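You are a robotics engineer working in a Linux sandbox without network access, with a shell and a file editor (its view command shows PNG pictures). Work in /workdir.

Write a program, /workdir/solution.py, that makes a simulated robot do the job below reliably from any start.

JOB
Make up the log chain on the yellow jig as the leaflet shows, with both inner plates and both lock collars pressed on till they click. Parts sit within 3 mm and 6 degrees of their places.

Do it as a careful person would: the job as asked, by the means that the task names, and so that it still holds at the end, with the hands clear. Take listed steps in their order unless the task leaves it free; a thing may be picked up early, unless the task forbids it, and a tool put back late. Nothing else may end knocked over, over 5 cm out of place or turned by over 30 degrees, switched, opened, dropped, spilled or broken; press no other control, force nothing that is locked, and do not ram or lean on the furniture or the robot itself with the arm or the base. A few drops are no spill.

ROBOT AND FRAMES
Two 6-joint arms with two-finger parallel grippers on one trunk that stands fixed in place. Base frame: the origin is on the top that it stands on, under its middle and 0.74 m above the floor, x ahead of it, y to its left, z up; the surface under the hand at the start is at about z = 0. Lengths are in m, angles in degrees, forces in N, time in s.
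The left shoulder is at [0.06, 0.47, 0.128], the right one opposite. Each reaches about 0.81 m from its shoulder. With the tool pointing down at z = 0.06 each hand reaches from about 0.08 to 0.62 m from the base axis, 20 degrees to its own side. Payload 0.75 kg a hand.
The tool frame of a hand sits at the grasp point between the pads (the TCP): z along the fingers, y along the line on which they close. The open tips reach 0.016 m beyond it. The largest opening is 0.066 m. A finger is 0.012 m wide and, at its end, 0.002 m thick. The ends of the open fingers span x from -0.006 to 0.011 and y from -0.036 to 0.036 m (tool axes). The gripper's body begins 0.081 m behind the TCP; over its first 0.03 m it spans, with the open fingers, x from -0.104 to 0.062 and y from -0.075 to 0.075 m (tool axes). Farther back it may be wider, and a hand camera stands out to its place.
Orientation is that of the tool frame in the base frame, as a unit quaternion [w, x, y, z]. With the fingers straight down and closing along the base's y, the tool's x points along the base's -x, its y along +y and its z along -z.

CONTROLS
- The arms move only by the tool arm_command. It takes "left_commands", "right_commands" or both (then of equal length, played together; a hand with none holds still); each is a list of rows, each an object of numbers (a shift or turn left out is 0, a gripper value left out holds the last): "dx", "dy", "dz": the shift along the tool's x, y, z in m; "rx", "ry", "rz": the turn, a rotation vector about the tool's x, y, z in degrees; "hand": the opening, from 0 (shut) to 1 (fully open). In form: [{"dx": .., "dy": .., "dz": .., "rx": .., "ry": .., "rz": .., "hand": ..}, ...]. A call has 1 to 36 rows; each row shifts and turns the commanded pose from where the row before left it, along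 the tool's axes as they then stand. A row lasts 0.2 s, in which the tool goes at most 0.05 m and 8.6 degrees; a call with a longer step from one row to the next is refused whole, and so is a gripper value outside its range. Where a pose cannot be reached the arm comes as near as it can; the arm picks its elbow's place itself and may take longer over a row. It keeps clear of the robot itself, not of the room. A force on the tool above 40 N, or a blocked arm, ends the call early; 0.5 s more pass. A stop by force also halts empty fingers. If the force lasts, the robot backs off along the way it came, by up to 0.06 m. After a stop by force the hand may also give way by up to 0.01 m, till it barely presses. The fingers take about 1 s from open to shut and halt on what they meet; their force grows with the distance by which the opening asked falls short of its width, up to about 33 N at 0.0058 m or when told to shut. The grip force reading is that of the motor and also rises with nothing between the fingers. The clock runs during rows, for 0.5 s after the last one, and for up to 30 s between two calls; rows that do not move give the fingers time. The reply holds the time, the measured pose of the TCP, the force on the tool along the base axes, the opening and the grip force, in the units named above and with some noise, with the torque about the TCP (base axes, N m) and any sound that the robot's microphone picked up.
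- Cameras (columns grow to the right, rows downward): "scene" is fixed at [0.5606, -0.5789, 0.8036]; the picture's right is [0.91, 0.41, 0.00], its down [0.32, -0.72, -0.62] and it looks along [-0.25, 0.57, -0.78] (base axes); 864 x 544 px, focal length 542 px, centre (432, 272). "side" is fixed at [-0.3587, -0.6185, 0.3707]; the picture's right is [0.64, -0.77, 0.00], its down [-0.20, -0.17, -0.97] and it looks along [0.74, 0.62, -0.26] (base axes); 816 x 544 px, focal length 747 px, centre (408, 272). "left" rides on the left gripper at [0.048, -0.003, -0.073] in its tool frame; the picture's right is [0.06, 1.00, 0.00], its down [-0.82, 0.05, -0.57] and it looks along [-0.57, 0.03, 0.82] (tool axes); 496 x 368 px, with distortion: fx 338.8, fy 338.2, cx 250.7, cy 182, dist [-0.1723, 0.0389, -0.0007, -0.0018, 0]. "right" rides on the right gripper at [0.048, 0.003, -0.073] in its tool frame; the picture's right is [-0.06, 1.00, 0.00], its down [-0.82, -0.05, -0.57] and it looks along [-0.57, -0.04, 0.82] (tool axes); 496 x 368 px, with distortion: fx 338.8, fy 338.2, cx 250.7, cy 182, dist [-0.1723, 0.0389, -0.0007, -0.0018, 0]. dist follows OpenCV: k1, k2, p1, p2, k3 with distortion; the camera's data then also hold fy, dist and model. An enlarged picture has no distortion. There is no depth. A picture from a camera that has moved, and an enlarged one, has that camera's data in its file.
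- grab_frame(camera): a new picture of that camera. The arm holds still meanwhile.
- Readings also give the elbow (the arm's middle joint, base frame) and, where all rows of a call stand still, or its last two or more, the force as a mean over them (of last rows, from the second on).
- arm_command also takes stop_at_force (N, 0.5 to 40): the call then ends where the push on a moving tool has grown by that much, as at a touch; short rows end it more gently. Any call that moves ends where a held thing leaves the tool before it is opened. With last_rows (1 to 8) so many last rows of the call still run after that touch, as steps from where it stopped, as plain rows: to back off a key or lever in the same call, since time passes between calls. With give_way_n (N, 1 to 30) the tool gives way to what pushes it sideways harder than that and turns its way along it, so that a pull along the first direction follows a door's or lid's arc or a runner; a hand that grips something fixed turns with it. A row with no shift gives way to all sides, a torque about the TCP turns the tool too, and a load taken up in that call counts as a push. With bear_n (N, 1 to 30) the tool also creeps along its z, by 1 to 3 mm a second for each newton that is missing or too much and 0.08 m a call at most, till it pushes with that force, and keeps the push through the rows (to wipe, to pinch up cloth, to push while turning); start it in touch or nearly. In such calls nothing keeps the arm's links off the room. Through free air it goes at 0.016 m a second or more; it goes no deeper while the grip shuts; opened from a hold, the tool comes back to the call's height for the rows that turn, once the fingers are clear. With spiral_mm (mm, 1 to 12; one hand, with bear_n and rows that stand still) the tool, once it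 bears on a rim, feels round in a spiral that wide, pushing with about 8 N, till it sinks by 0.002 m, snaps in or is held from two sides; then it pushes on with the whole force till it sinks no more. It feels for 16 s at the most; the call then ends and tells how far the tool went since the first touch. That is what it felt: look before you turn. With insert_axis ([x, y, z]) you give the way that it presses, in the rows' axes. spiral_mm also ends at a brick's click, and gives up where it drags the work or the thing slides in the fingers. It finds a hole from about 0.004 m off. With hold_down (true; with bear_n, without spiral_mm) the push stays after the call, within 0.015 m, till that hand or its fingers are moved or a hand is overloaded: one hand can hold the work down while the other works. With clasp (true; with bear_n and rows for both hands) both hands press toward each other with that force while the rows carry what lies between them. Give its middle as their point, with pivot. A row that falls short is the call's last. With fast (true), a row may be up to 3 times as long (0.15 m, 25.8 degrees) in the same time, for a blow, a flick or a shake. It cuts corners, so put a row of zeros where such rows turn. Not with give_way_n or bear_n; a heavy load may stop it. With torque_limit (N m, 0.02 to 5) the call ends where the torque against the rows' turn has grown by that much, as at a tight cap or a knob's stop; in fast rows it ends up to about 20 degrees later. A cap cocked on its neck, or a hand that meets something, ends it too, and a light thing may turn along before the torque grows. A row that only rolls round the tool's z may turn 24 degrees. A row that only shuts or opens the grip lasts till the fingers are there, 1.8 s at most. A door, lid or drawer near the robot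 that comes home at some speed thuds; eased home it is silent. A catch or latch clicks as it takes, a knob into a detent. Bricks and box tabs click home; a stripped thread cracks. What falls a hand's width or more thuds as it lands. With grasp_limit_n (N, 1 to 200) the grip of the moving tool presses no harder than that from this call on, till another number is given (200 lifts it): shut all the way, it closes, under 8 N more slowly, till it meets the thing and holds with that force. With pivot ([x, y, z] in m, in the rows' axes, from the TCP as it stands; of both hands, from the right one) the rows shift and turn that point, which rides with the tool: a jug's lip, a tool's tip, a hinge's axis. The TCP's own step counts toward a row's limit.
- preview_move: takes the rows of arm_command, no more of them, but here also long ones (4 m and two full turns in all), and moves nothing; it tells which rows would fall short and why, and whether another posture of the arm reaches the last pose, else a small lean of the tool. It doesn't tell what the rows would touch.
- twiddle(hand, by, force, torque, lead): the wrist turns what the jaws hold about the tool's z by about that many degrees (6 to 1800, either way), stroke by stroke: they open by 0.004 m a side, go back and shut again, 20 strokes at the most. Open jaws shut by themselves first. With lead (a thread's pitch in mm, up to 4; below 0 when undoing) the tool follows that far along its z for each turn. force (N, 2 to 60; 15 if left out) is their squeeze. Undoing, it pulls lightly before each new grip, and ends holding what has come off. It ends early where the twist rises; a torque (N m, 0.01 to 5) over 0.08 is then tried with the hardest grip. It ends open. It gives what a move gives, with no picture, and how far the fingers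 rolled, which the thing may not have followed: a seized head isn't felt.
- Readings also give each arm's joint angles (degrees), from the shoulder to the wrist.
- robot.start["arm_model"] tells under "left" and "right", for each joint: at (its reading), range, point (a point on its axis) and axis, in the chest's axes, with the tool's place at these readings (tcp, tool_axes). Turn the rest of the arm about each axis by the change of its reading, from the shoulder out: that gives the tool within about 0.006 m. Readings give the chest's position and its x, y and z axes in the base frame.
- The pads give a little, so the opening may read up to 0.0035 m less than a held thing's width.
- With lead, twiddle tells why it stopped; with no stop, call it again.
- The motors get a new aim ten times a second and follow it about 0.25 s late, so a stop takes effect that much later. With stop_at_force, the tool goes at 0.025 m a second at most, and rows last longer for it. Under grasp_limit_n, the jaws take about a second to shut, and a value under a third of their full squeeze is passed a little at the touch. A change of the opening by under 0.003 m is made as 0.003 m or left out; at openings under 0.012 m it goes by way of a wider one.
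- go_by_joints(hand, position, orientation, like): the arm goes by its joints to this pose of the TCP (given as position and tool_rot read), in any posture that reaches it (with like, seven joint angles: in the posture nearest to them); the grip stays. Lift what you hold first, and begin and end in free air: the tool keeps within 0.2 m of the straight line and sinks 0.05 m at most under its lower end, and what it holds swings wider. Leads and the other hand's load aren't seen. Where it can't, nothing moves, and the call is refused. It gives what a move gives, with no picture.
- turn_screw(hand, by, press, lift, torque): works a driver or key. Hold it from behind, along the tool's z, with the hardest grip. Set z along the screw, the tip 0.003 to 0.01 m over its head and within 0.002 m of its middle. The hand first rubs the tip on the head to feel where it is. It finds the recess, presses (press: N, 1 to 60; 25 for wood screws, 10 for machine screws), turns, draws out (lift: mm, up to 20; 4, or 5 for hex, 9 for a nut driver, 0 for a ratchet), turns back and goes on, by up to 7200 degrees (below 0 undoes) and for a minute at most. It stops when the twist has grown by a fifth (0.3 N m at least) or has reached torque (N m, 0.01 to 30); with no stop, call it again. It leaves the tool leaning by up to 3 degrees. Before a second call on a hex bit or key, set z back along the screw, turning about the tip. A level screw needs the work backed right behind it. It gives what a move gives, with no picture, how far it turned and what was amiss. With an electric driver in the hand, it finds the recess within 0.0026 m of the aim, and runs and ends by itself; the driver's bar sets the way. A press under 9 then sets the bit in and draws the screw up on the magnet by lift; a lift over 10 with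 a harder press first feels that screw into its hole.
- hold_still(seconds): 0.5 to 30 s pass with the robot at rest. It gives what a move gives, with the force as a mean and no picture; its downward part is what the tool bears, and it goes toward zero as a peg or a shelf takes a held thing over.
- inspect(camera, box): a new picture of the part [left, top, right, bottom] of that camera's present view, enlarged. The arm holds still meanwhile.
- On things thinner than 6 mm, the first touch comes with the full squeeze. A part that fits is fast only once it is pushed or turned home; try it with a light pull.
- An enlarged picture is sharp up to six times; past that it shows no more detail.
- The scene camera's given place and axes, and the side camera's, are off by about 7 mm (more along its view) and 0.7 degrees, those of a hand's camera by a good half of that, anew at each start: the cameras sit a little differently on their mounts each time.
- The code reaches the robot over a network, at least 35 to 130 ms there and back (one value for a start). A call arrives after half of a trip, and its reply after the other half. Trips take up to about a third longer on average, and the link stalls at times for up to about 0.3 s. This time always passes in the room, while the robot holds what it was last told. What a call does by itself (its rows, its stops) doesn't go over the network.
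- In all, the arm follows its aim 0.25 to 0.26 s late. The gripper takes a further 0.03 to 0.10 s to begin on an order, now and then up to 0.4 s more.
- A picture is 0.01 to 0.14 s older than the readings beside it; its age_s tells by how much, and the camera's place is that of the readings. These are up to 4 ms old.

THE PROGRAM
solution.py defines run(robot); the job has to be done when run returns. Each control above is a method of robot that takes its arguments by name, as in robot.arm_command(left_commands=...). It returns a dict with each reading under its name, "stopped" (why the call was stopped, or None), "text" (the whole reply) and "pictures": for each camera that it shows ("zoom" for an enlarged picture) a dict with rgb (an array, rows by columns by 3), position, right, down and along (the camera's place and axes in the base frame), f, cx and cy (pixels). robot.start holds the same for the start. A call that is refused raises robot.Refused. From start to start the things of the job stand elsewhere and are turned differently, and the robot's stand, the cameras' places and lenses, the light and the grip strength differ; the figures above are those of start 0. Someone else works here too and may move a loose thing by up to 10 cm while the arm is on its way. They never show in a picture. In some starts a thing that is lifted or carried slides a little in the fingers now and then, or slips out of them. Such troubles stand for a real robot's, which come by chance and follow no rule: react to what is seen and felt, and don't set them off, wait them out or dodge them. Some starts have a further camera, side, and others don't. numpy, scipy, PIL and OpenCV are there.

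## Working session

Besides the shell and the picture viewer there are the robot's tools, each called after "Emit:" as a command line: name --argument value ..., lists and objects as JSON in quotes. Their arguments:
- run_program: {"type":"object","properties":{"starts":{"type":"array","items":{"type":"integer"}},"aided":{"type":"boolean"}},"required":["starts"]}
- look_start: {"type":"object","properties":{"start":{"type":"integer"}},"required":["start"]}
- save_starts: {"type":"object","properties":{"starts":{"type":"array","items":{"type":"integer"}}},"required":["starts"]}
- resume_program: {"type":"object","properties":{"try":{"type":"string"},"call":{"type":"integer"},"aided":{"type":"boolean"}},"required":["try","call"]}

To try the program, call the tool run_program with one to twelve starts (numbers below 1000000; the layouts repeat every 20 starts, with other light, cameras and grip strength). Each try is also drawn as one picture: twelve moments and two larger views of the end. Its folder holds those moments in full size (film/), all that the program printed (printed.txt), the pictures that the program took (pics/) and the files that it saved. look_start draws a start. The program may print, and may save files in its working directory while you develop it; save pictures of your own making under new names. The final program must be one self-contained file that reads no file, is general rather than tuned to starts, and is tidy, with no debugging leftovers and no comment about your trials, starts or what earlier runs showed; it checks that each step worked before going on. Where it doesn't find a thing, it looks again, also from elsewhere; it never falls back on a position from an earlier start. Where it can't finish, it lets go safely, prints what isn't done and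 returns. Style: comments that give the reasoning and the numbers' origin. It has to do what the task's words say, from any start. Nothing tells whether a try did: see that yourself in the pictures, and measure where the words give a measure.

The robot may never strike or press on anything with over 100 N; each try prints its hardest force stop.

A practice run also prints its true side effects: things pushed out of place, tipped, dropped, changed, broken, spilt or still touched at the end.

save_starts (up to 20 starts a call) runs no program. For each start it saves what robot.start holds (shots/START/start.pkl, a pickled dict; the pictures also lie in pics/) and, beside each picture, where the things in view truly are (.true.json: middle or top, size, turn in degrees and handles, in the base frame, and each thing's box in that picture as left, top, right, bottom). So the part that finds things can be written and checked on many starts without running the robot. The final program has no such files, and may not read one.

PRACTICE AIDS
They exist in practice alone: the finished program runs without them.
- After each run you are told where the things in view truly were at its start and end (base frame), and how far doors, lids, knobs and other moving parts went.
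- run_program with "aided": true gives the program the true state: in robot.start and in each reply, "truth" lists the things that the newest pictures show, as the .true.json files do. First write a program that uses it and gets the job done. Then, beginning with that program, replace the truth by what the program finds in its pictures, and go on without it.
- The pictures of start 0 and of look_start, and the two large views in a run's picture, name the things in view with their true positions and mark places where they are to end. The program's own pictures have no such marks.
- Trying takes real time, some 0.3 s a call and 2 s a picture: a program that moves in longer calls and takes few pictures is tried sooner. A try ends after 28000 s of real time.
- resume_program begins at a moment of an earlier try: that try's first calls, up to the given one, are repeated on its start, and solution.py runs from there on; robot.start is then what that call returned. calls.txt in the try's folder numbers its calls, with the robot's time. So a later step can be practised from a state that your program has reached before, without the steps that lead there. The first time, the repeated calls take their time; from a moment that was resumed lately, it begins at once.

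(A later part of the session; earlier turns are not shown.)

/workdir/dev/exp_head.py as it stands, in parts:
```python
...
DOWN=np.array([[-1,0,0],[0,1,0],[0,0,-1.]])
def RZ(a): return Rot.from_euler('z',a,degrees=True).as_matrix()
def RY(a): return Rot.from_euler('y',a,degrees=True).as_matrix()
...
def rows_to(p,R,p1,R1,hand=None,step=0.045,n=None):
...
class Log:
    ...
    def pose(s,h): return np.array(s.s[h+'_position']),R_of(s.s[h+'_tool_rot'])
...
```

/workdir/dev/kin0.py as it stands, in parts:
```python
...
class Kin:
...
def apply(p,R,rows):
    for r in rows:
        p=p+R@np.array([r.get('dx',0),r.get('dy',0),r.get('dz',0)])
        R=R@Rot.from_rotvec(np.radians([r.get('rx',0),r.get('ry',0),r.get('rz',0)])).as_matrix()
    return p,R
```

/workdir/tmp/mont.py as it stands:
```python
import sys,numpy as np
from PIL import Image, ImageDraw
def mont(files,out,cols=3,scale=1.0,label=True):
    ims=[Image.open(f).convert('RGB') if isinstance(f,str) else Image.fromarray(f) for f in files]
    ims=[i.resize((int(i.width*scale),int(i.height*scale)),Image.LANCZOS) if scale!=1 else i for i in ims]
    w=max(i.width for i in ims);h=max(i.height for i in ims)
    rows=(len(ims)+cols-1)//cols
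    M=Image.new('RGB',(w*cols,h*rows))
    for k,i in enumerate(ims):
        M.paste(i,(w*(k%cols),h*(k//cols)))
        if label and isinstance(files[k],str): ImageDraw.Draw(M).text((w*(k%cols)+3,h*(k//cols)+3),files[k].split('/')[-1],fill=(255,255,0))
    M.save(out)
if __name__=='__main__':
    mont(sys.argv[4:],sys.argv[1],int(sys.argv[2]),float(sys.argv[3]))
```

View /workdir/tmp/a.png

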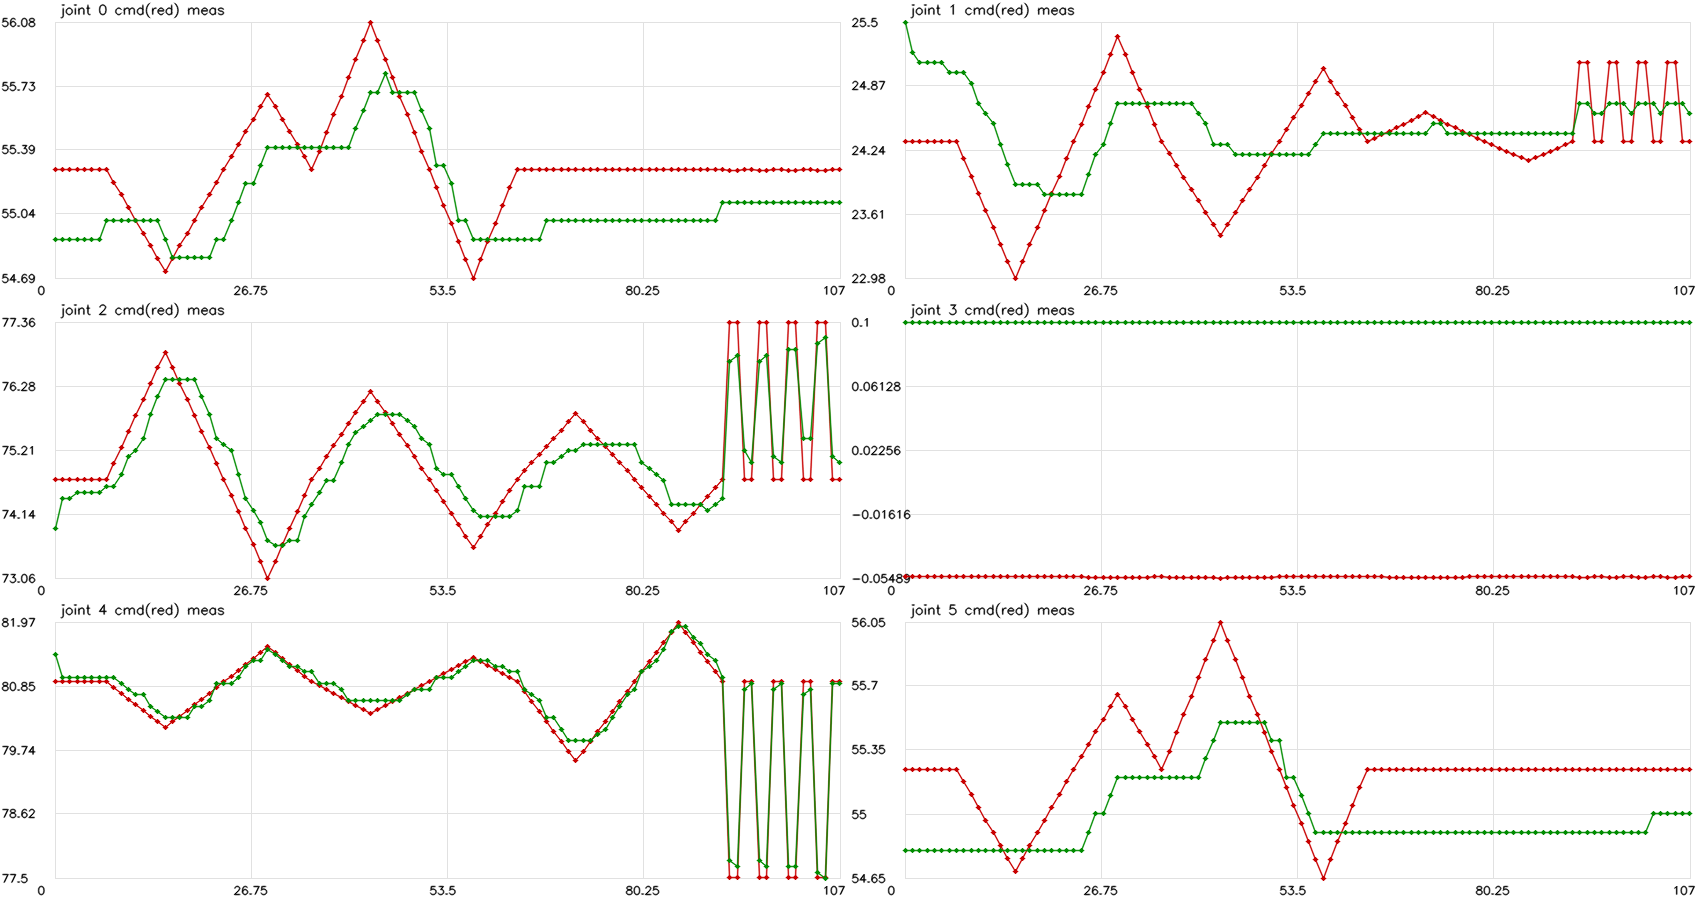

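```bash
cd /workdir; cat dev/kin0.py >> dev/exp_head.py; cat >> dev/exp_head.py <<'E'
class Arm:
    def __init__(s,L,h):
        s.L=L;s.h=h;s.K=Kin(L.r.start,h);s.p,s.R=L.pose(h)
    def send(s,rows,**k):
        for i in range(0,len(rows),36):
            r=s.L.arm_command(**{s.h+'_commands':rows[i:i+36]},**k)
            s.p,s.R=apply(s.p,s.R,rows[i:i+36])
            if r['stopped']: print('STOP',r['stopped']); break
        return r
    def go(s,p1,R1,hand=None,still=1,**k):
        return s.send(rows_to(s.p,s.R,np.array(p1),R1,hand)+[{}]*still,**k)
def proj(pic,P):
    d=np.array(P)-pic['position']; x=np.array([d@pic['right'],d@pic['down']])/(d@pic['along'])
    if 'dist' in pic:
        r2=x@x;x=x*(1+pic['dist'][0]*r2+pic['dist'][1]*r2*r2)
    return x*pic['f']+[pic['cx'],pic['cy']]
def box_at(uv,w,W=496,H=368):
    h=w*H/W
    l=min(max(uv[0]-w/2,0),W-w);t=min(max(uv[1]-h/2,0),H-h)
    return [int(l),int(t),int(l+w),int(t+h)]
E
cat dev/exp_head.py > solution.py; cat >> solution.py <<'E'
def main(L):
    T={}
    for t in L.r.start['truth']: T.setdefault(t['name'],[]).append(np.array(t['centre']))
    l,r=Arm(L,'left'),Arm(L,'right')
    r.go([.25,-.4,.25],DOWN); l.go([.3,.35,.25],DOWN)
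    side=L.r.start['pictures']['side']; 
    for n,k in (('pin link',0),('bush link',0),('chain roller',1),('lock collar',1),('inner plate',0),('spur plate',0)):
        L.inspect(camera='side',box=box_at(proj(side,T[n][k]),136,816,544))
    for y in (-.05,.05,.15): L.inspect(camera='side',box=box_at(proj(side,[.355,y,.02]),136,816,544))
    def shoot(a,P,w,tilt=0,yaw=0,d=0.05):
        R=RZ(yaw)@RY(tilt)@DOWN
        a.go(P+[0,0,0.0]-R[:,2]*d,R)
        pic=L.grab_frame(camera=a.h)['pictures'][a.h]
        L.inspect(camera=a.h,box=box_at(proj(pic,P),w))
    shoot(l,T['pin link'][0],330,0,-90,.09)
    shoot(l,T['pin link'][0]+[0,.033,.015],130,0,0,.08)
    shoot(l,T['pin link'][0]+[0,.033,-.02],130,0,0,.11)
    shoot(l,T['bush link'][0],280,0,-90,.09)
    shoot(l,T['bush link'][0]+[.033,0,0],130,0,-90,.08)
    shoot(l,T['chain roller'][0],110,0,0,.08)
    shoot(l,T['brass shim'][1],100,0,0,.07)
    shoot(l,np.array([.355,.15,.02]),160,0,0,.09)
    shoot(l,np.array([.355,.15,.02]),160,0,-90,.09)
    shoot(l,np.array([.355,.10,.02]),260,0,-90,.09)
    shoot(l,np.array([.355,.05,.02]),330,0,0,.09)
    shoot(l,np.array([.33,.05,.02]),400,0,0,.16)
    l.go([.3,.35,.25],DOWN)
    shoot(r,T['lock collar'][1],100,0,0,.07)
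    shoot(r,T['inner plate'][0],300,0,0,.07)
    shoot(r,T['inner plate'][1],300,0,0,.07)
    shoot(r,T['spur plate'][0],300,0,0,.07)
    # fingers of the right hand seen by the left camera
    r.go([.3,-.1,.2],DOWN)
    for yaw,hand in ((0,1),(90,1),(90,.4),(90,0),(45,.4)):
        r.go([.3,-.1,.2],RZ(yaw)@DOWN,hand=hand,still=3)
        l.go([.3,.06,.17],RZ(-90)@RY(-55)@DOWN)
        pic=L.grab_frame(camera='left')['pictures']['left']
        L.inspect(camera='left',box=box_at(proj(pic,[.3,-.1,.22]),180))
E
```

```text
(no output)
```

Emit:
run_program --starts '[8]' --aided true

```text
start 8: the program ran to its end; ended at 66 s after 81 calls; force stops 0; side effects: none; picture: runs/004_start8/film.png
truly, at the start (base frame, m): pin link middle [0.24, 0.134, 0.029], turned -87.0 degrees; bush link middle [0.18, 0.239, 0.017], turned -1.0 degrees; chain roller middle [0.174, 0.314, 0.013], turned 74.0 degrees; chain roller middle [0.178, 0.011, 0.013], turned -85.0 degrees; brass shim middle [0.4, 0.204, 0.001], turned -30.0 degrees; bush link middle [0.466, 0.311, 0.017], turned 122.0 degrees; chain roller middle [0.434, -0.024, 0.013], turned -76.0 degrees; chain roller middle [0.286, 0.002, 0.013], turned -91.0 degrees; brass shim middle [0.372, 0.279, 0.001], turned 115.0 degrees; spur plate middle [0.447, -0.215, 0.014], turned -93.0 degrees; inner plate middle [0.232, -0.134, 0.002], turned -114.0 degrees; lock collar middle [0.485, -0.062, 0.006], turned -10.0 degrees; inner plate middle [0.355, -0.21, 0.014], turned -90.0 degrees; lock collar middle [0.373, -0.124, 0.006], turned 175.0 degrees; sanding arbor middle [0.305, -0.38, 0.061], turned -90.0 degrees; leaflet middle [0.643, -0.009, 0.133], turned -90.0 degrees
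truly, at the end (base frame, m): pin link middle [0.24, 0.134, 0.029], turned -87.0 degrees; bush link middle [0.18, 0.239, 0.017], turned -1.0 degrees; chain roller middle [0.174, 0.314, 0.013], turned 74.0 degrees; chain roller middle [0.178, 0.011, 0.013], turned -85.0 degrees; brass shim middle [0.4, 0.204, 0.001], turned -30.0 degrees; bush link middle [0.466, 0.311, 0.017], turned 122.0 degrees; chain roller middle [0.434, -0.024, 0.013], turned -76.0 degrees; chain roller middle [0.286, 0.002, 0.013], turned -91.0 degrees; brass shim middle [0.372, 0.279, 0.001], turned 115.0 degrees; spur plate middle [0.447, -0.215, 0.014], turned -93.0 degrees; inner plate middle [0.232, -0.134, 0.002], turned -114.0 degrees; lock collar middle [0.485, -0.062, 0.006], turned -10.0 degrees; inner plate middle [0.355, -0.21, 0.014], turned -90.0 degrees; lock collar middle [0.373, -0.124, 0.006], turned 175.0 degrees; sanding arbor middle [0.305, -0.38, 0.061], turned -90.0 degrees; leaflet middle [0.643, -0.009, 0.133], turned -90.0 degrees
```

```bash
cd /workdir; P=$(ls -d runs/004*)/pics; F=($(ls $P/*zoom.png)); echo ${#F[@]}; python3 tmp/mont.py tmp/a.png 3 0.75 ${F[@]:0:9}; python3 tmp/mont.py tmp/b.png 4 1 ${F[@]:9:12}; python3 tmp/mont.py tmp/c.png 3 1 ${F[@]:21:9}
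```

```text
30
```

View /workdir/tmp/a.png

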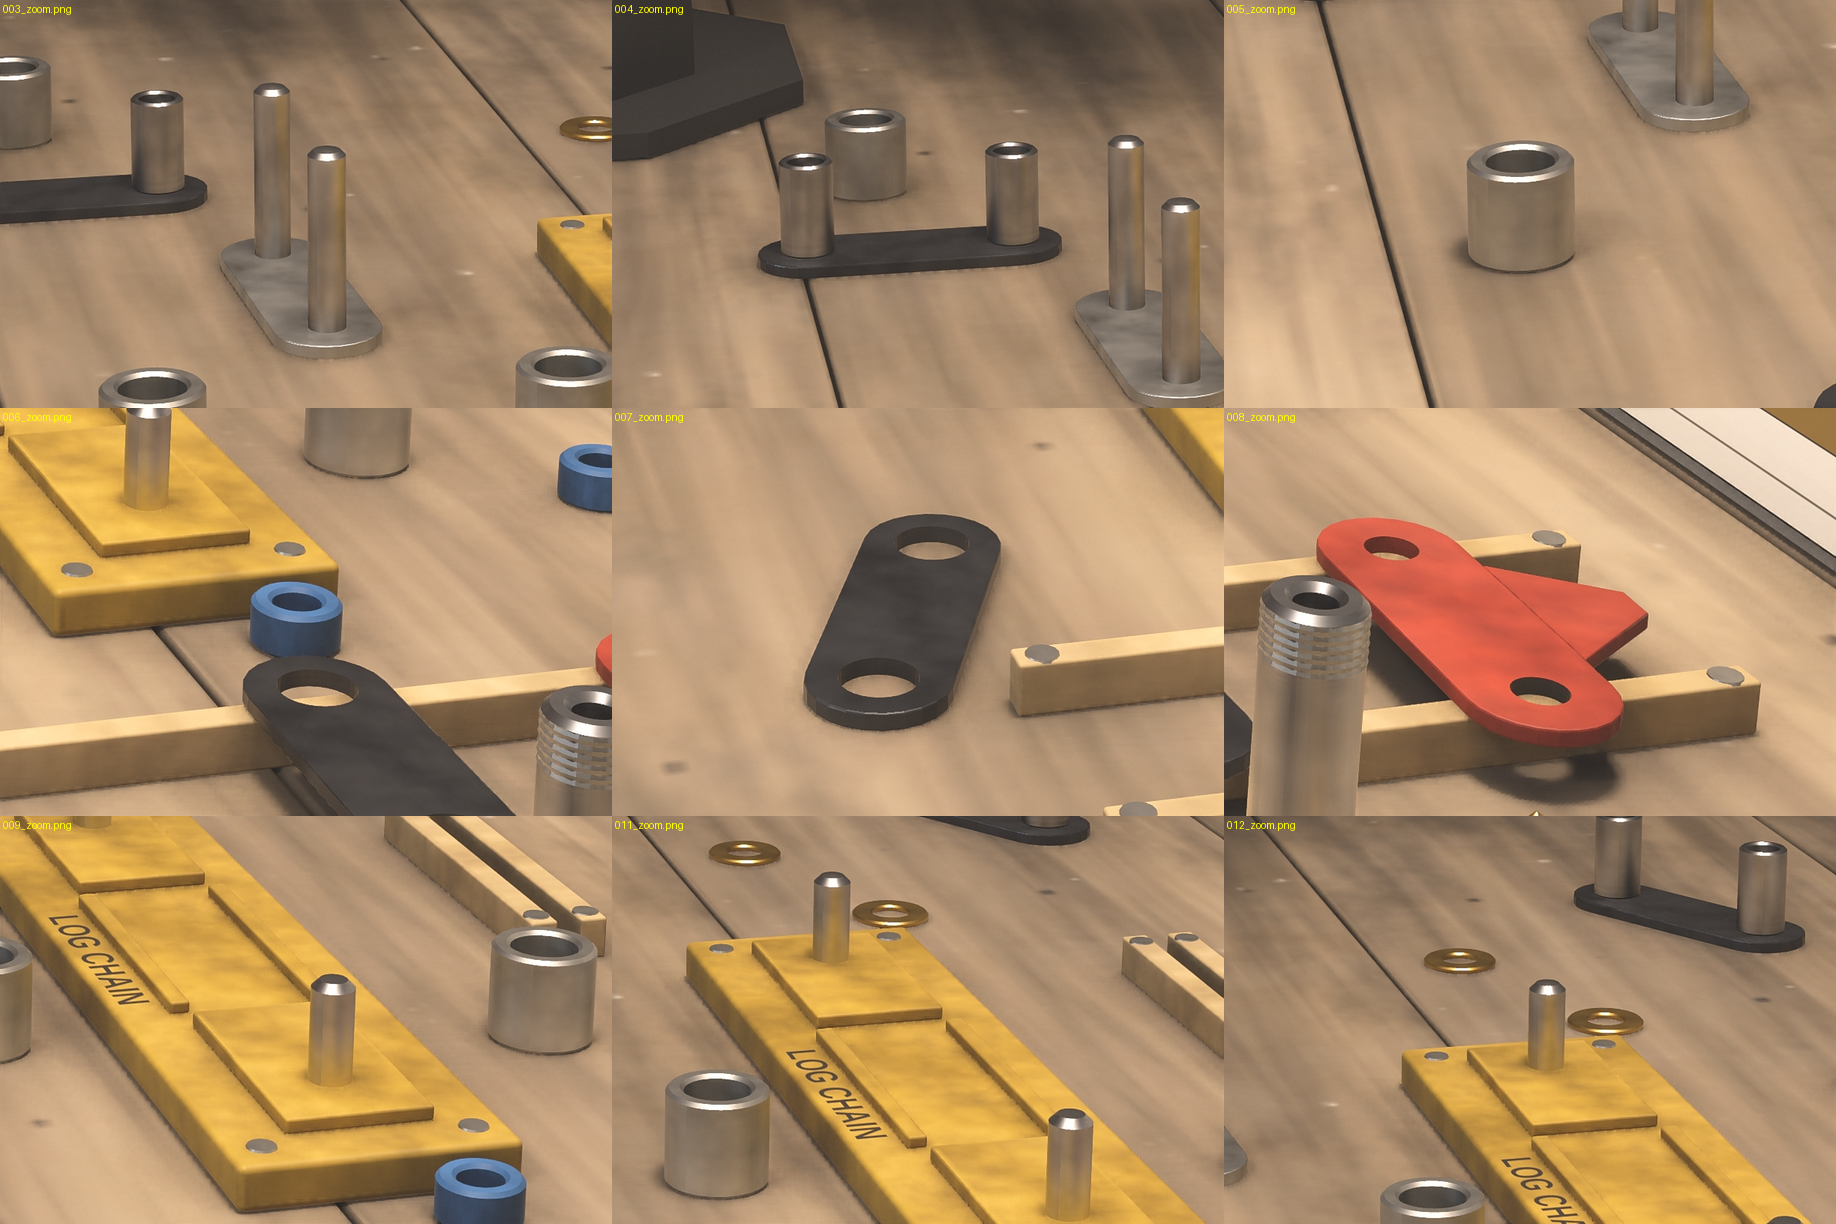

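View /workdir/tmp/b.png

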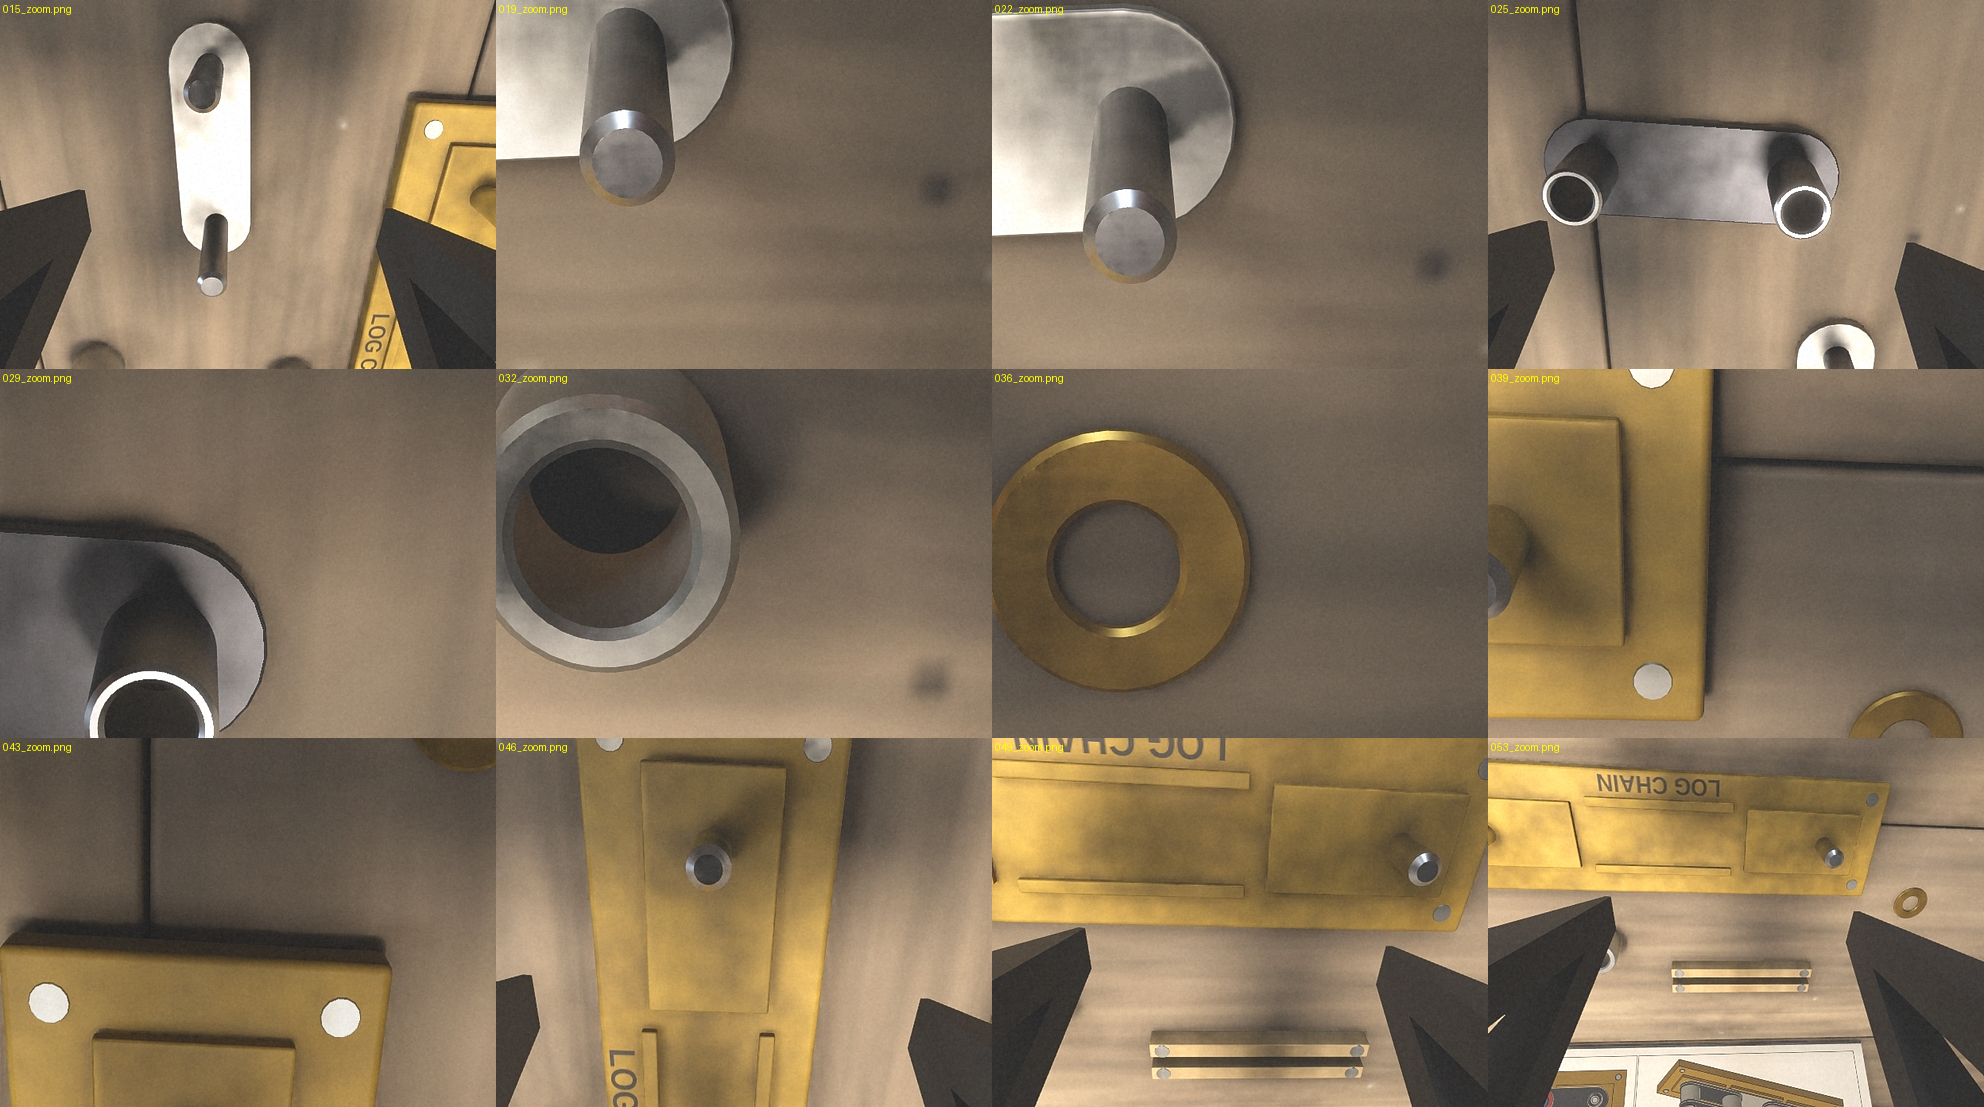

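View /workdir/tmp/c.png

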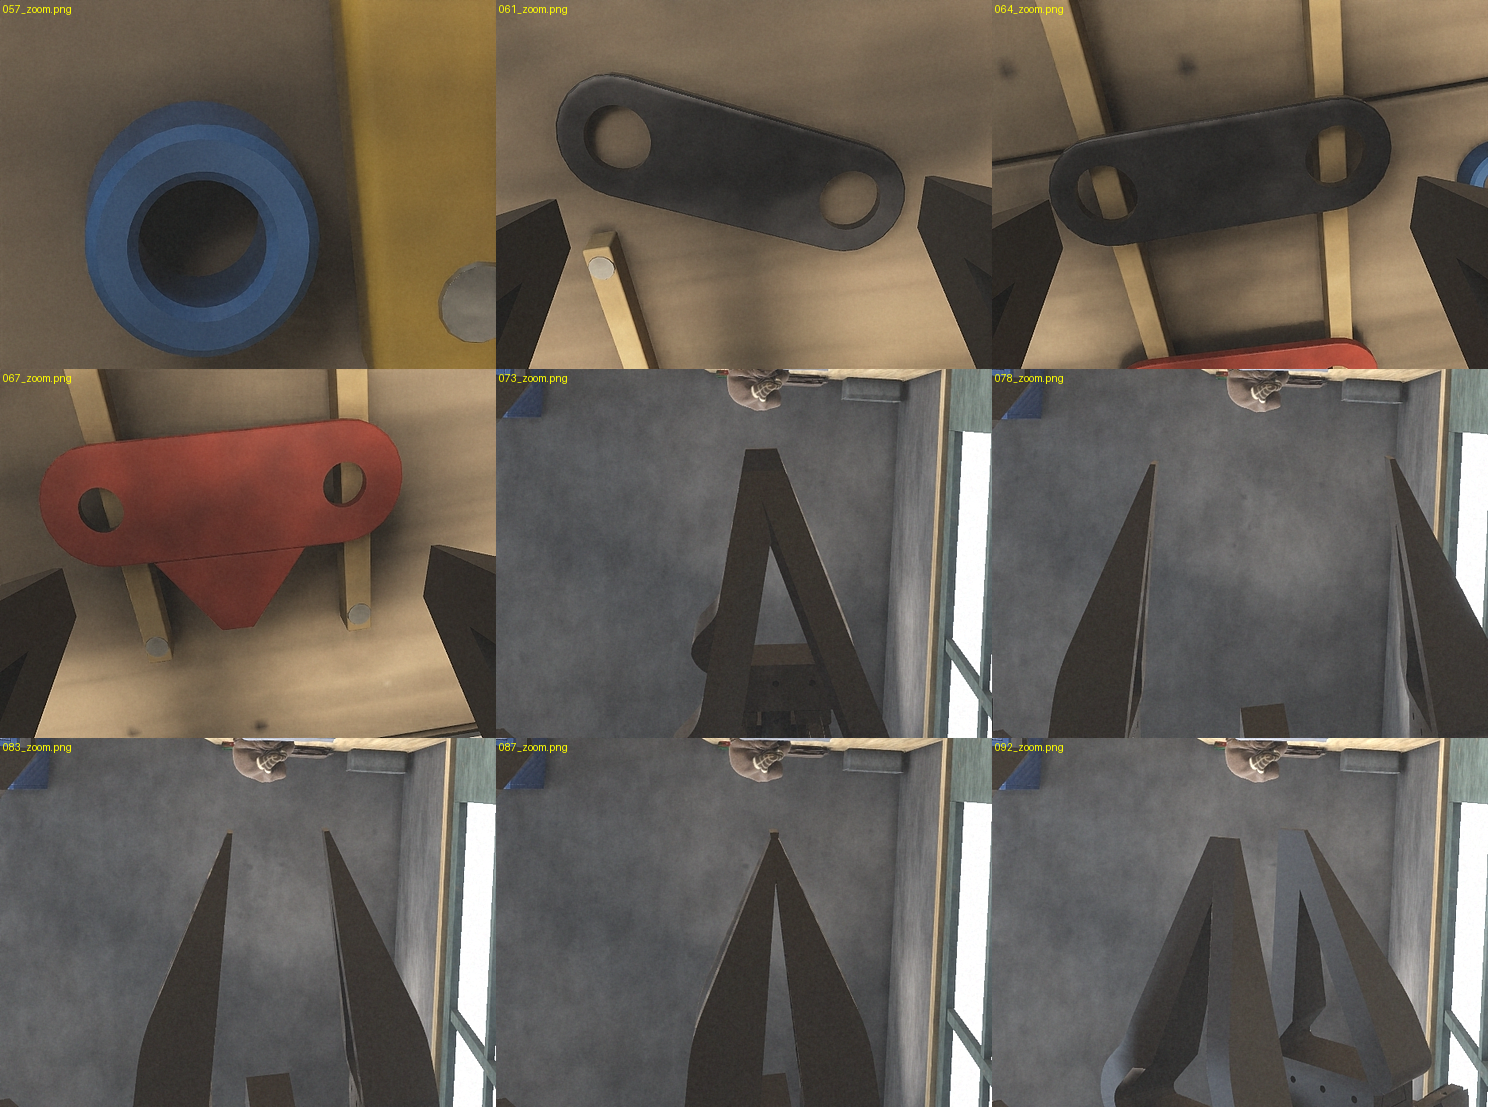

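```bash
cd /workdir; mkdir -p src; cat > src/a_geom.py <<'E'
import itertools
import math

import cv2
import numpy as np
from scipy import ndimage
from scipy.optimize import least_squares
from scipy.spatial import ConvexHull

# Lengths are in mm and angles in radians throughout; the robot's metres and
# degrees are converted where they come in and go out. A pose is a 4x4 matrix.
DEG = math.pi / 180
X, Y, Z = np.eye(3)


def turn(vector):
    return cv2.Rodrigues(np.asarray(vector, float))[0]


def turn_of(matrix):
    """The rotation vector of a matrix (Rodrigues rounds tiny turns to zero)."""
    sine = np.array([matrix[2, 1] - matrix[1, 2], matrix[0, 2] - matrix[2, 0],
                     matrix[1, 0] - matrix[0, 1]]) / 2
    if np.linalg.norm(sine) < 1e-3 and np.trace(matrix[:3, :3]) > 0:
        return sine
    return cv2.Rodrigues(np.ascontiguousarray(matrix[:3, :3]))[0].ravel()


def pose(shift=(0, 0, 0), rotation=(0, 0, 0)):
    """A pose from a shift and a rotation (a matrix or a rotation vector)."""
    result = np.eye(4)
    rotation = np.asarray(rotation, float)
    result[:3, :3] = rotation if rotation.ndim == 2 else turn(rotation)
    result[:3, 3] = shift
    return result


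def inverse(t):
    return pose(-t[:3, :3].T @ t[:3, 3], t[:3, :3].T)


def carry(t, points):
    return np.asarray(points, float) @ t[:3, :3].T + t[:3, 3]


def six(t):
    """Shift and rotation vector of a pose, as one vector."""
    return np.r_[t[:3, 3], turn_of(t)]


def unit(v):
    return v / np.maximum(np.linalg.norm(v, axis=-1, keepdims=True), 1e-12)


def heading(v):
    return math.atan2(v[1], v[0])


def wrapped(angle, period=2 * math.pi):
    return (angle + period / 2) % period - period / 2


def nearest_rotation(matrix):
    u, _, v = np.linalg.svd(matrix)
    return u @ v


def quaternion_matrix(q):
    w, v = q[0], np.asarray(q[1:], float)
    return turn(unit(v) * 2 * math.atan2(np.linalg.norm(v), w))


E
cat > src/c_kin.py <<'E'
class Linkage:
    """One arm as its motors read it: waist, shoulder, elbow, forearm roll,
    wrist pitch and wrist roll, the last three meeting in one point."""

    MOVING = [0, 1, 3, 4, 5, 6]          # the robot lists a seventh, fixed joint
    AXES = np.array([Z, Y, Y, Z, Y, Z])

    def __init__(self, start, side):
        model = start["arm_model"][side]
        chest = pose(np.array(start["chest position"]) * 1000,
                     nearest_rotation(np.array(start["chest axes"]).T))
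        points = carry(chest, np.array(model["point"])[self.MOVING] * 1000)
        axes = np.array(model["axis"])[self.MOVING] @ chest[:3, :3].T
        at = np.array(model["at"])[self.MOVING] * DEG
        tool = chest @ pose(np.array(model["tcp"]) * 1000,
                            nearest_rotation(np.array(model["tool_axes"]).T))
        self.shoulder, elbow, wrist = points[1], points[2], points[4]
        upper, fore = elbow - self.shoulder, wrist - elbow
        self.lengths = np.linalg.norm([upper, fore, tool[:3, 3] - wrist], axis=1)
        # Own angles: the heading of the arm's plane, then turns about the axes
        # above, all zero with the arm stretched straight up.
        across = np.cross(Z, unit((wrist - self.shoulder) * [1, 1, 0]))
        own = np.array([Z, across, across, unit(fore), axes[4] * np.sign(axes[4] @ across), tool[:3, 2]])
        self.signs = np.sign(np.sum(own * axes, axis=1))
        self.zeros = np.zeros(6)
        self.zeros = self.solve(tool, near=np.zeros(6)) - self.signs * at
        ends = self.zeros[:, None] + self.signs[:, None] * np.array(model["range"])[self.MOVING] * DEG
        self.low, self.high = ends.min(axis=1), ends.max(axis=1)

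    def angles(self, readings):
        return self.zeros + self.signs * np.array(readings)[self.MOVING] * DEG

    def chain(self, q):
        """The tool's pose, and a point on and the direction of each joint's axis."""
        rotation, point = np.eye(3), self.shoulder
        points, axes = np.empty((6, 3)), np.empty((6, 3))
        for i, length in enumerate((0, self.lengths[0], self.lengths[1], 0, 0, self.lengths[2])):
            points[i], axes[i] = point, rotation @ self.AXES[i]
            rotation = rotation @ turn(self.AXES[i] * q[i])
            point = point + rotation[:, 2] * length
        return pose(point, rotation), points, axes

    def tool(self, q):
        return self.chain(q)[0]

    def jacobian(self, q):
        tool, points, axes = self.chain(q)
        return np.vstack([np.cross(axes, tool[:3, 3] - points).T, axes.T])

    def solve(self, tool, near=None):
        """Joint angles (elbow up, wrist bent down) for a pose; None beyond reach."""
        a, b, c = self.lengths
        w = tool[:3, 3] - c * tool[:3, 2] - self.shoulder
        cosine = (w @ w - a * a - b * b) / (2 * a * b)
        if abs(cosine) > 1:
            return None
        elbow = math.acos(cosine)
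        shoulder = math.atan2(math.hypot(w[0], w[1]), w[2]) - math.atan2(b * math.sin(elbow), a + b * cosine)
        r = (turn(Z * heading(w)) @ turn(Y * (shoulder + elbow))).T @ tool[:3, :3]
        q = np.array([heading(w), shoulder, elbow, math.atan2(r[1, 2], r[0, 2]),
                      math.acos(np.clip(r[2, 2], -1, 1)), math.atan2(r[2, 1], -r[2, 0])])
        centre = self.zeros if near is None else near
        q[[0, 5]] = centre[[0, 5]] + wrapped(q[[0, 5]] - centre[[0, 5]])
        return q


E
cat > tmp/t.py <<'E'
exec(open('src/a_geom.py').read()); exec(open('src/c_kin.py').read())
import pickle
np.set_printoptions(precision=3,suppress=True,linewidth=200)
for s in (0,1,8):
  st=pickle.load(open(f'shots/{s}/start.pkl','rb'))
  for h in ('left','right'):
    K=Linkage(st,h); print(h,K.lengths,K.signs,K.zeros/DEG,K.low/DEG,K.high/DEG)
log=pickle.load(open('runs/004_start8/log.pkl','rb'))
for h in ('left','right'):
    K=Linkage(log[0][2],h);E=[]
    for n,k,r in log:
        if h+'_position' in r:
            T=pose(np.array(r[h+'_position'])*1000,quaternion_matrix(r[h+'_tool_rot']))
            q=K.angles(r[h+'_joint angles']); e=six(inverse(K.tool(q))@T); E.append(np.r_[e[:3],e[3:]/DEG,(K.solve(T)-q)/DEG])
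    print(np.mean(E,0),np.std(E,0))
    # camera mount as reported
    for i,(n,k,r) in enumerate(log):
        if n=='grab_frame' and k['camera']==h:
            p=r['pictures'][h];C=pose(p['position']*1000,np.c_[p['right'],p['down'],p['along']]);r=log[i-1][2]
            T=pose(np.array(r[h+'_position'])*1000,quaternion_matrix(r[h+'_tool_rot']))
            M=inverse(T)@C; print(M[:3,3],turn_of(nearest_rotation(M[:3,:3]))/DEG,p['age_s'])
E
python3 tmp/t.py
```

```text
left [305.892 299.978 199.756] [-1.  1.  1. -1.  1. -1.] [  0.018  11.217 -11.213   0.043  -0.025  -0.032] [-174.982  -92.783   -9.213 -174.957 -105.025 -175.032] [175.018  81.217 166.787 175.043 125.975 174.968]
right [305.902 300.027 199.738] [1. 1. 1. 1. 1. 1.] [  0.036  11.215 -11.221  -0.035  -0.031   0.049] [-174.964  -92.785   -9.221 -175.035 -105.031 -174.951] [175.036  81.215 166.779 174.965 125.969 175.049]
left [305.903 300.035 199.747] [-1.  1.  1. -1.  1. -1.] [  0.002  11.201 -11.201   0.027  -0.042  -0.041] [-174.998  -92.799   -9.201 -174.973 -105.042 -175.041] [175.002  81.201 166.799 175.027 125.958 174.959]
right [305.891 299.955 199.753] [1. 1. 1. 1. 1. 1.] [  0.005  11.218 -11.203  -0.036  -0.038   0.039] [-174.995  -92.782   -9.203 -175.036 -105.038 -174.961] [175.005  81.218 166.797 174.964 125.962 175.039]
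left [305.852 300.034 199.755] [-1.  1.  1. -1.  1. -1.] [ -0.006  11.215 -11.214   0.041  -0.035  -0.041] [-175.006  -92.785   -9.214 -174.959 -105.035 -175.041] [174.994  81.215 166.786 175.041 125.965 174.959]
right [305.895 300.014 199.742] [1. 1. 1. 1. 1. 1.] [  0.011  11.202 -11.204  -0.029  -0.029   0.052] [-174.989  -92.798   -9.204 -175.029 -105.029 -174.948] [175.011  81.202 166.796 174.971 125.971 175.052]
[ 0.03  -0.117  0.003  0.019 -0.018 -0.034 -0.016 -0.023  0.03  -0.063  0.015 -0.007] [0.254 0.273 0.228 0.064 0.062 0.064 0.033 0.055 0.08  0.083 0.068 0.068]
[ 47.537  -3.054 -72.682] [-28.015 -26.526  83.7  ] 0.044
[ 48.123  -2.788 -72.707] [-27.97  -26.422  83.689] 0.036
[ 47.833  -3.167 -72.577] [-28.04  -26.329  83.629] 0.039
[ 48.046  -3.045 -72.884] [-28.113 -26.728  83.855] 0.041
[ 47.704  -3.359 -72.845] [-28.067 -26.501  83.599] 0.044
[ 47.748  -2.896 -72.457] [-28.059 -26.417  83.657] 0.037
[ 48.147  -2.538 -72.79 ] [-28.016 -26.548  83.653] 0.033
[ 48.138  -3.084 -72.89 ] [-28.096 -26.506  83.673] 0.038
[ 47.418  -3.393 -72.642] [-27.979 -26.528  83.682] 0.031
[ 47.68   -3.173 -72.763] [-28.122 -26.504  83.59 ] 0.037
[ 48.145  -3.055 -72.41 ] [-28.075 -26.508  83.636] 0.043
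[ 48.162  -2.93  -72.799] [-27.957 -26.461  83.585] 0.027
[ 47.901  -3.203 -72.697] [-28.024 -26.533  83.543] 0.036
[ 47.98   -2.969 -72.749] [-28.069 -26.454  83.615] 0.032
[ 48.062  -2.969 -72.691] [-28.084 -26.506  83.649] 0.021
[ 48.112  -3.184 -72.769] [-28.203 -26.454  83.553] 0.035
[ 47.999  -2.917 -72.727] [-28.033 -26.499  83.596] 0.035
[-0.064  0.106 -0.05  -0.04  -0.025  0.027 -0.016 -0.011  0.004  0.037 -0.017  0.011] [0.205 0.257 0.227 0.046 0.073 0.052 0.045 0.044 0.048 0.047 0.067 0.052]
[ 48.14    2.447 -73.108] [-26.877 -28.613  90.181] 0.021
[ 48.2     2.406 -73.41 ] [-26.798 -28.472  90.16 ] 0.029
[ 47.7     2.092 -72.992] [-26.768 -28.507  90.26 ] 0.048
[ 48.245   2.597 -73.102] [-26.866 -28.537  90.169] 0.032
```

```bash
cd /workdir; cat > dev/exp2.py <<'E'
import pickle,time
np.set_printoptions(precision=2,suppress=True,linewidth=200)
DOWN=np.diag([-1.,1,-1])
class Log:
    def __init__(s,robot):
        s.r=robot; s.log=[]; s.s=robot.start; s.start=robot.start; s.add('start',{},robot.start); s.Refused=robot.Refused
    def add(s,name,k,r):
        q=dict(r); q['pictures']={c:dict(p,rgb=cv2.imencode('.png',p['rgb'])[1]) for c,p in r.get('pictures',{}).items()}
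        s.log.append((name,k,q))
    def __getattr__(s,name):
        def f(**k):
            r=getattr(s.r,name)(**k)
            s.add(name,k,r)
            if 'left_position' in r: s.s=r
            return r
        return f
    def save(s): pickle.dump(s.log,open('log.pkl','wb'))
def run(robot):
    L=Log(robot)
    try: main(L)
    finally: L.save()
def read(s,h): return pose(np.array(s[h+'_position'])*1000,quaternion_matrix(s[h+'_tool_rot']))
class Arm:
    def __init__(s,L,h):
        s.L=L;s.h=h;s.K=Linkage(L.start,h);s.cmd=read(L.start,h);s.q=s.K.solve(s.cmd)
    def rows(s,qs,hand=None):
        rows=[]
        for q in qs:
            T=s.K.tool(q);d=six(inverse(s.cmd)@T);s.cmd=T;s.q=q
            r=dict(zip(('dx','dy','dz','rx','ry','rz'),map(float,np.r_[d[:3]/1000,d[3:]/DEG])))
            if hand is not None: r['hand']=hand
            rows.append(r)
        return rows
    def send(s,qs,hand=None,**k):
        for i in range(0,len(qs),36):
            r=s.L.arm_command(**{s.h+'_commands':s.rows(qs[i:i+36],hand)},**k)
            if r['stopped']: print('STOP',r['stopped']); break
        return r
    def path(s,q1):
        n=1
        while True:
            qs=[s.q+(q1-s.q)*i/n for i in range(n+1)];T=[s.K.tool(q) for q in qs]
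            d=np.array([six(inverse(a)@b) for a,b in zip(T,T[1:])])
            if np.linalg.norm(d[:,:3],axis=1).max()<48 and np.linalg.norm(d[:,3:],axis=1).max()<8.3*DEG: return qs[1:]
            n+=1
    def go(s,T,hand=None,still=2):
        q=s.K.solve(T); return s.send(s.path(q)+[q]*still,hand)
E
cat src/a_geom.py src/c_kin.py dev/exp2.py > solution.py; cat >> solution.py <<'E'
def main(L):
    arbor=[t for t in L.start['truth'] if t['name']=='sanding arbor'][0]['centre']
    jig=np.array([arbor[0]*1000+50,arbor[1]*1000+430,12])
    A={h:Arm(L,h) for h in ('left','right')}
    park={'left':pose([250,420,250],DOWN),'right':pose([250,-420,250],DOWN)}
    for h in A: A[h].go(park[h])
    rng=np.random.default_rng(int(jig[0]+jig[1]))
    for h,a in A.items():
        sg=1 if h=='left' else -1
        p=L.start['pictures'][h];M=inverse(read(L.start,h))@pose(p['position']*1000,np.c_[p['right'],p['down'],p['along']])
        n=0
        while n<36:
            P=np.array([rng.uniform(130,jig[0]+90),sg*rng.uniform(-60,330),rng.uniform(110,300)])
            R=turn(Z*rng.uniform(-3.2,3.2))@turn(Y*rng.uniform(-35,35)*DEG)@turn(X*rng.uniform(-15,15)*DEG)@DOWN
            T=pose(P,R);q=a.K.solve(T)
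            if q is None or np.any(q<a.K.low+.15) or np.any(q>a.K.high-.1) or q[2]<.45 or q[4]<.7: continue
            C=T@M
            c=carry(inverse(C),jig+np.array([[x,y,0] for x in (-33,33) for y in (-130,130)]))
            uv=c[:,:2]/c[:,2:]*338+[250,182]
            if c[:,2].min()<100 or uv.min()<10 or uv[:,0].max()>486 or uv[:,1].max()>150: continue
            pts=np.array([carry(a.K.tool(x),[[0,0,16],[-104,75,-81],[-104,-75,-81],[62,75,-81],[62,-75,-81]]) for x in a.path(q)]).reshape(-1,3)
            if pts[:,2].min()<85 or np.any((pts[:,2]<290)&(pts[:,0]>jig[0]+165+pts[:,2]*.45)) or np.any(np.hypot(pts[:,0],pts[:,1])<110): continue
            n+=1
            r=a.go(T,still=4)
            lo=uv.min(0)-35;hi=uv.max(0)+35
            L.inspect(camera=h,box=[int(max(lo[0],0)),int(max(lo[1],0)),int(min(hi[0],496)),int(min(hi[1],368))])
        a.go(park[h])
E
```

```text
(no output)
```

Emit:
run_program --starts '[8,1,7]' --aided true

```text
start 8: the program ran to its end; ended at 264 s after 148 calls; force stops 0; side effects: none; picture: runs/005_start8/film.png
truly, at the start (base frame, m): pin link middle [0.24, 0.134, 0.029], turned -87.0 degrees; bush link middle [0.18, 0.239, 0.017], turned -1.0 degrees; chain roller middle [0.174, 0.314, 0.013], turned 74.0 degrees; chain roller middle [0.178, 0.011, 0.013], turned -85.0 degrees; brass shim middle [0.4, 0.204, 0.001], turned -30.0 degrees; bush link middle [0.466, 0.311, 0.017], turned 122.0 degrees; chain roller middle [0.434, -0.024, 0.013], turned -76.0 degrees; chain roller middle [0.286, 0.002, 0.013], turned -91.0 degrees; brass shim middle [0.372, 0.279, 0.001], turned 115.0 degrees; spur plate middle [0.447, -0.215, 0.014], turned -93.0 degrees; inner plate middle [0.232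, -0.134, 0.002], turned -114.0 degrees; lock collar middle [0.485, -0.062, 0.006], turned -10.0 degrees; inner plate middle [0.355, -0.21, 0.014], turned -90.0 degrees; lock collar middle [0.373, -0.124, 0.006], turned 175.0 degrees; sanding arbor middle [0.305, -0.38, 0.061], turned -90.0 degrees; leaflet middle [0.643, -0.009, 0.133], turned -90.0 degrees
truly, at the end (base frame, m): pin link middle [0.24, 0.134, 0.029], turned -87.0 degrees; bush link middle [0.18, 0.239, 0.017], turned -1.0 degrees; chain roller middle [0.174, 0.314, 0.013], turned 74.0 degrees; chain roller middle [0.178, 0.011, 0.013], turned -85.0 degrees; brass shim middle [0.4, 0.204, 0.001], turned -30.0 degrees; bush link middle [0.466, 0.311, 0.017], turned 122.0 degrees; chain roller middle [0.434, -0.024, 0.013], turned -76.0 degrees; chain roller middle [0.286, 0.002, 0.013], turned -91.0 degrees; brass shim middle [0.372, 0.279, 0.001], turned 115.0 degrees; spur plate middle [0.447, -0.215, 0.014], turned -93.0 degrees; inner plate middle [0.232, -0.134, 0.002], turned -114.0 degrees; lock collar middle [0.485, -0.062, 0.006], turned -10.0 degrees; inner plate middle [0.355, -0.21, 0.014], turned -90.0 degrees; lock collar middle [0.373, -0.124, 0.006], turned 175.0 degrees; pilot drill middle [0.305, -0.44, 0.059], turned 90.0 degrees; thumb screw middle [0.305, -0.49, 0.034], turned 90.0 degrees
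STOP stopped in row 18 (left hand): the arm was blocked (upper arm on something outside); the commanded pose is now the measured one
STOP stopped in row 3 (left hand): the arm was blocked; the commanded pose is now the measured one

start 1: the program ran to its end; ended at 233 s after 148 calls; force stops 0; side effects: none; picture: runs/005_start1/film.png
truly, at the start (base frame, m): pin link middle [0.17, 0.367, 0.029], turned -85.0 degrees; bush link middle [0.116, 0.106, 0.017], turned -83.0 degrees; chain roller middle [0.528, 0.332, 0.013], turned -26.0 degrees; chain roller middle [0.321, 0.28, 0.013], turned -140.0 degrees; brass shim middle [0.469, 0.213, 0.001], turned 115.0 degrees; bush link middle [0.412, 0.292, 0.017], turned 164.0 degrees; chain roller middle [0.173, 0.045, 0.013], turned -57.0 degrees; chain roller middle [0.184, 0.198, 0.013], turned 22.0 degrees; brass shim middle [0.246, -0.01, 0.001], turned -63.0 degrees; spur plate middle [0.459, -0.156, 0.014], turned -95.0 degrees; inner plate middle [0.227, -0.151, 0.002], turned -91.0 degrees; lock collar middle [0.455, 0.008, 0.006], turned 120.0 degrees; inner plate middle [0.353, -0.155, 0.014], turned -88.0 degrees; lock collar middle [0.436, -0.072, 0.006], turned 16.0 degrees; sanding arbor middle [0.305, -0.33, 0.061], turned -90.0 degrees; leaflet middle [0.643, 0.067, 0.133], turned -90.0 degrees
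truly, at the end (base frame, m): pin link middle [0.17, 0.367, 0.029], turned -85.0 degrees; bush link middle [0.116, 0.106, 0.017], turned -83.0 degrees; chain roller middle [0.528, 0.332, 0.013], turned -26.0 degrees; chain roller middle [0.321, 0.28, 0.013], turned -140.0 degrees; brass shim middle [0.469, 0.213, 0.001], turned 115.0 degrees; bush link middle [0.412, 0.292, 0.017], turned 164.0 degrees; chain roller middle [0.173, 0.045, 0.013], turned -57.0 degrees; chain roller middle [0.184, 0.198, 0.013], turned 22.0 degrees; brass shim middle [0.246, -0.01, 0.001], turned -63.0 degrees; spur plate middle [0.459, -0.156, 0.014], turned -95.0 degrees; inner plate middle [0.227, -0.151, 0.002], turned -91.0 degrees; lock collar middle [0.455, 0.008, 0.006], turned 120.0 degrees; inner plate middle [0.353, -0.155, 0.014], turned -88.0 degrees; lock collar middle [0.436, -0.072, 0.006], turned 16.0 degrees; pilot drill middle [0.305, -0.39, 0.059], turned 90.0 degrees; thumb screw middle [0.305, -0.44, 0.034], turned 90.0 degrees

start 7: the program ran to its end; ended at 239 s after 148 calls; force stops 0; side effects: none; picture: runs/005_start7/film.png
truly, at the start (base frame, m): pin link middle [0.187, 0.218, 0.029], turned -5.0 degrees; bush link middle [0.208, 0.32, 0.017], turned 3.0 degrees; chain roller middle [0.301, 0.36, 0.013], turned 135.0 degrees; chain roller middle [0.163, 0.035, 0.013], turned 176.0 degrees; brass shim middle [0.13, 0.111, 0.001], turned 9.0 degrees; bush link middle [0.059, 0.317, 0.017], turned -117.0 degrees; chain roller middle [0.098, -0.111, 0.013], turned 6.0 degrees; chain roller middle [0.091, -0.166, 0.013], turned -51.0 degrees; brass shim middle [0.192, 0.119, 0.001], turned 127.0 degrees; spur plate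 middle [0.332, -0.21, 0.014], turned -90.0 degrees; inner plate middle [0.173, -0.214, 0.014], turned -94.0 degrees; lock collar middle [0.333, -0.039, 0.006], turned 99.0 degrees; inner plate middle [0.237, -0.211, 0.014], turned -77.0 degrees; lock collar middle [0.317, -0.29, 0.006], turned 175.0 degrees; leaflet middle [0.516, 0.118, 0.133], turned -89.0 degrees; sanding arbor middle [0.205, -0.38, 0.061], turned -90.0 degrees
truly, at the end (base frame, m): pin link middle [0.187, 0.218, 0.029], turned -5.0 degrees; bush link middle [0.208, 0.32, 0.017], turned 3.0 degrees; chain roller middle [0.301, 0.36, 0.013], turned 135.0 degrees; chain roller middle [0.163, 0.035, 0.013], turned 176.0 degrees; brass shim middle [0.13, 0.111, 0.001], turned 9.0 degrees; bush link middle [0.059, 0.317, 0.017], turned -117.0 degrees; chain roller middle [0.098, -0.111, 0.013], turned 6.0 degrees; chain roller middle [0.091, -0.166, 0.013], turned -51.0 degrees; brass shim middle [0.192, 0.119, 0.001], turned 127.0 degrees; spur plate middle [0.332, -0.21, 0.014], turned -90.0 degrees; inner plate middle [0.173, -0.214, 0.014], turned -94.0 degrees; lock collar middle [0.333, -0.039, 0.006], turned 99.0 degrees; inner plate middle [0.237, -0.211, 0.014], turned -77.0 degrees; lock collar middle [0.317, -0.29, 0.006], turned 175.0 degrees; leaflet middle [0.516, 0.118, 0.133], turned -89.0 degrees; sanding arbor middle [0.205, -0.38, 0.061], turned -90.0 degrees
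```

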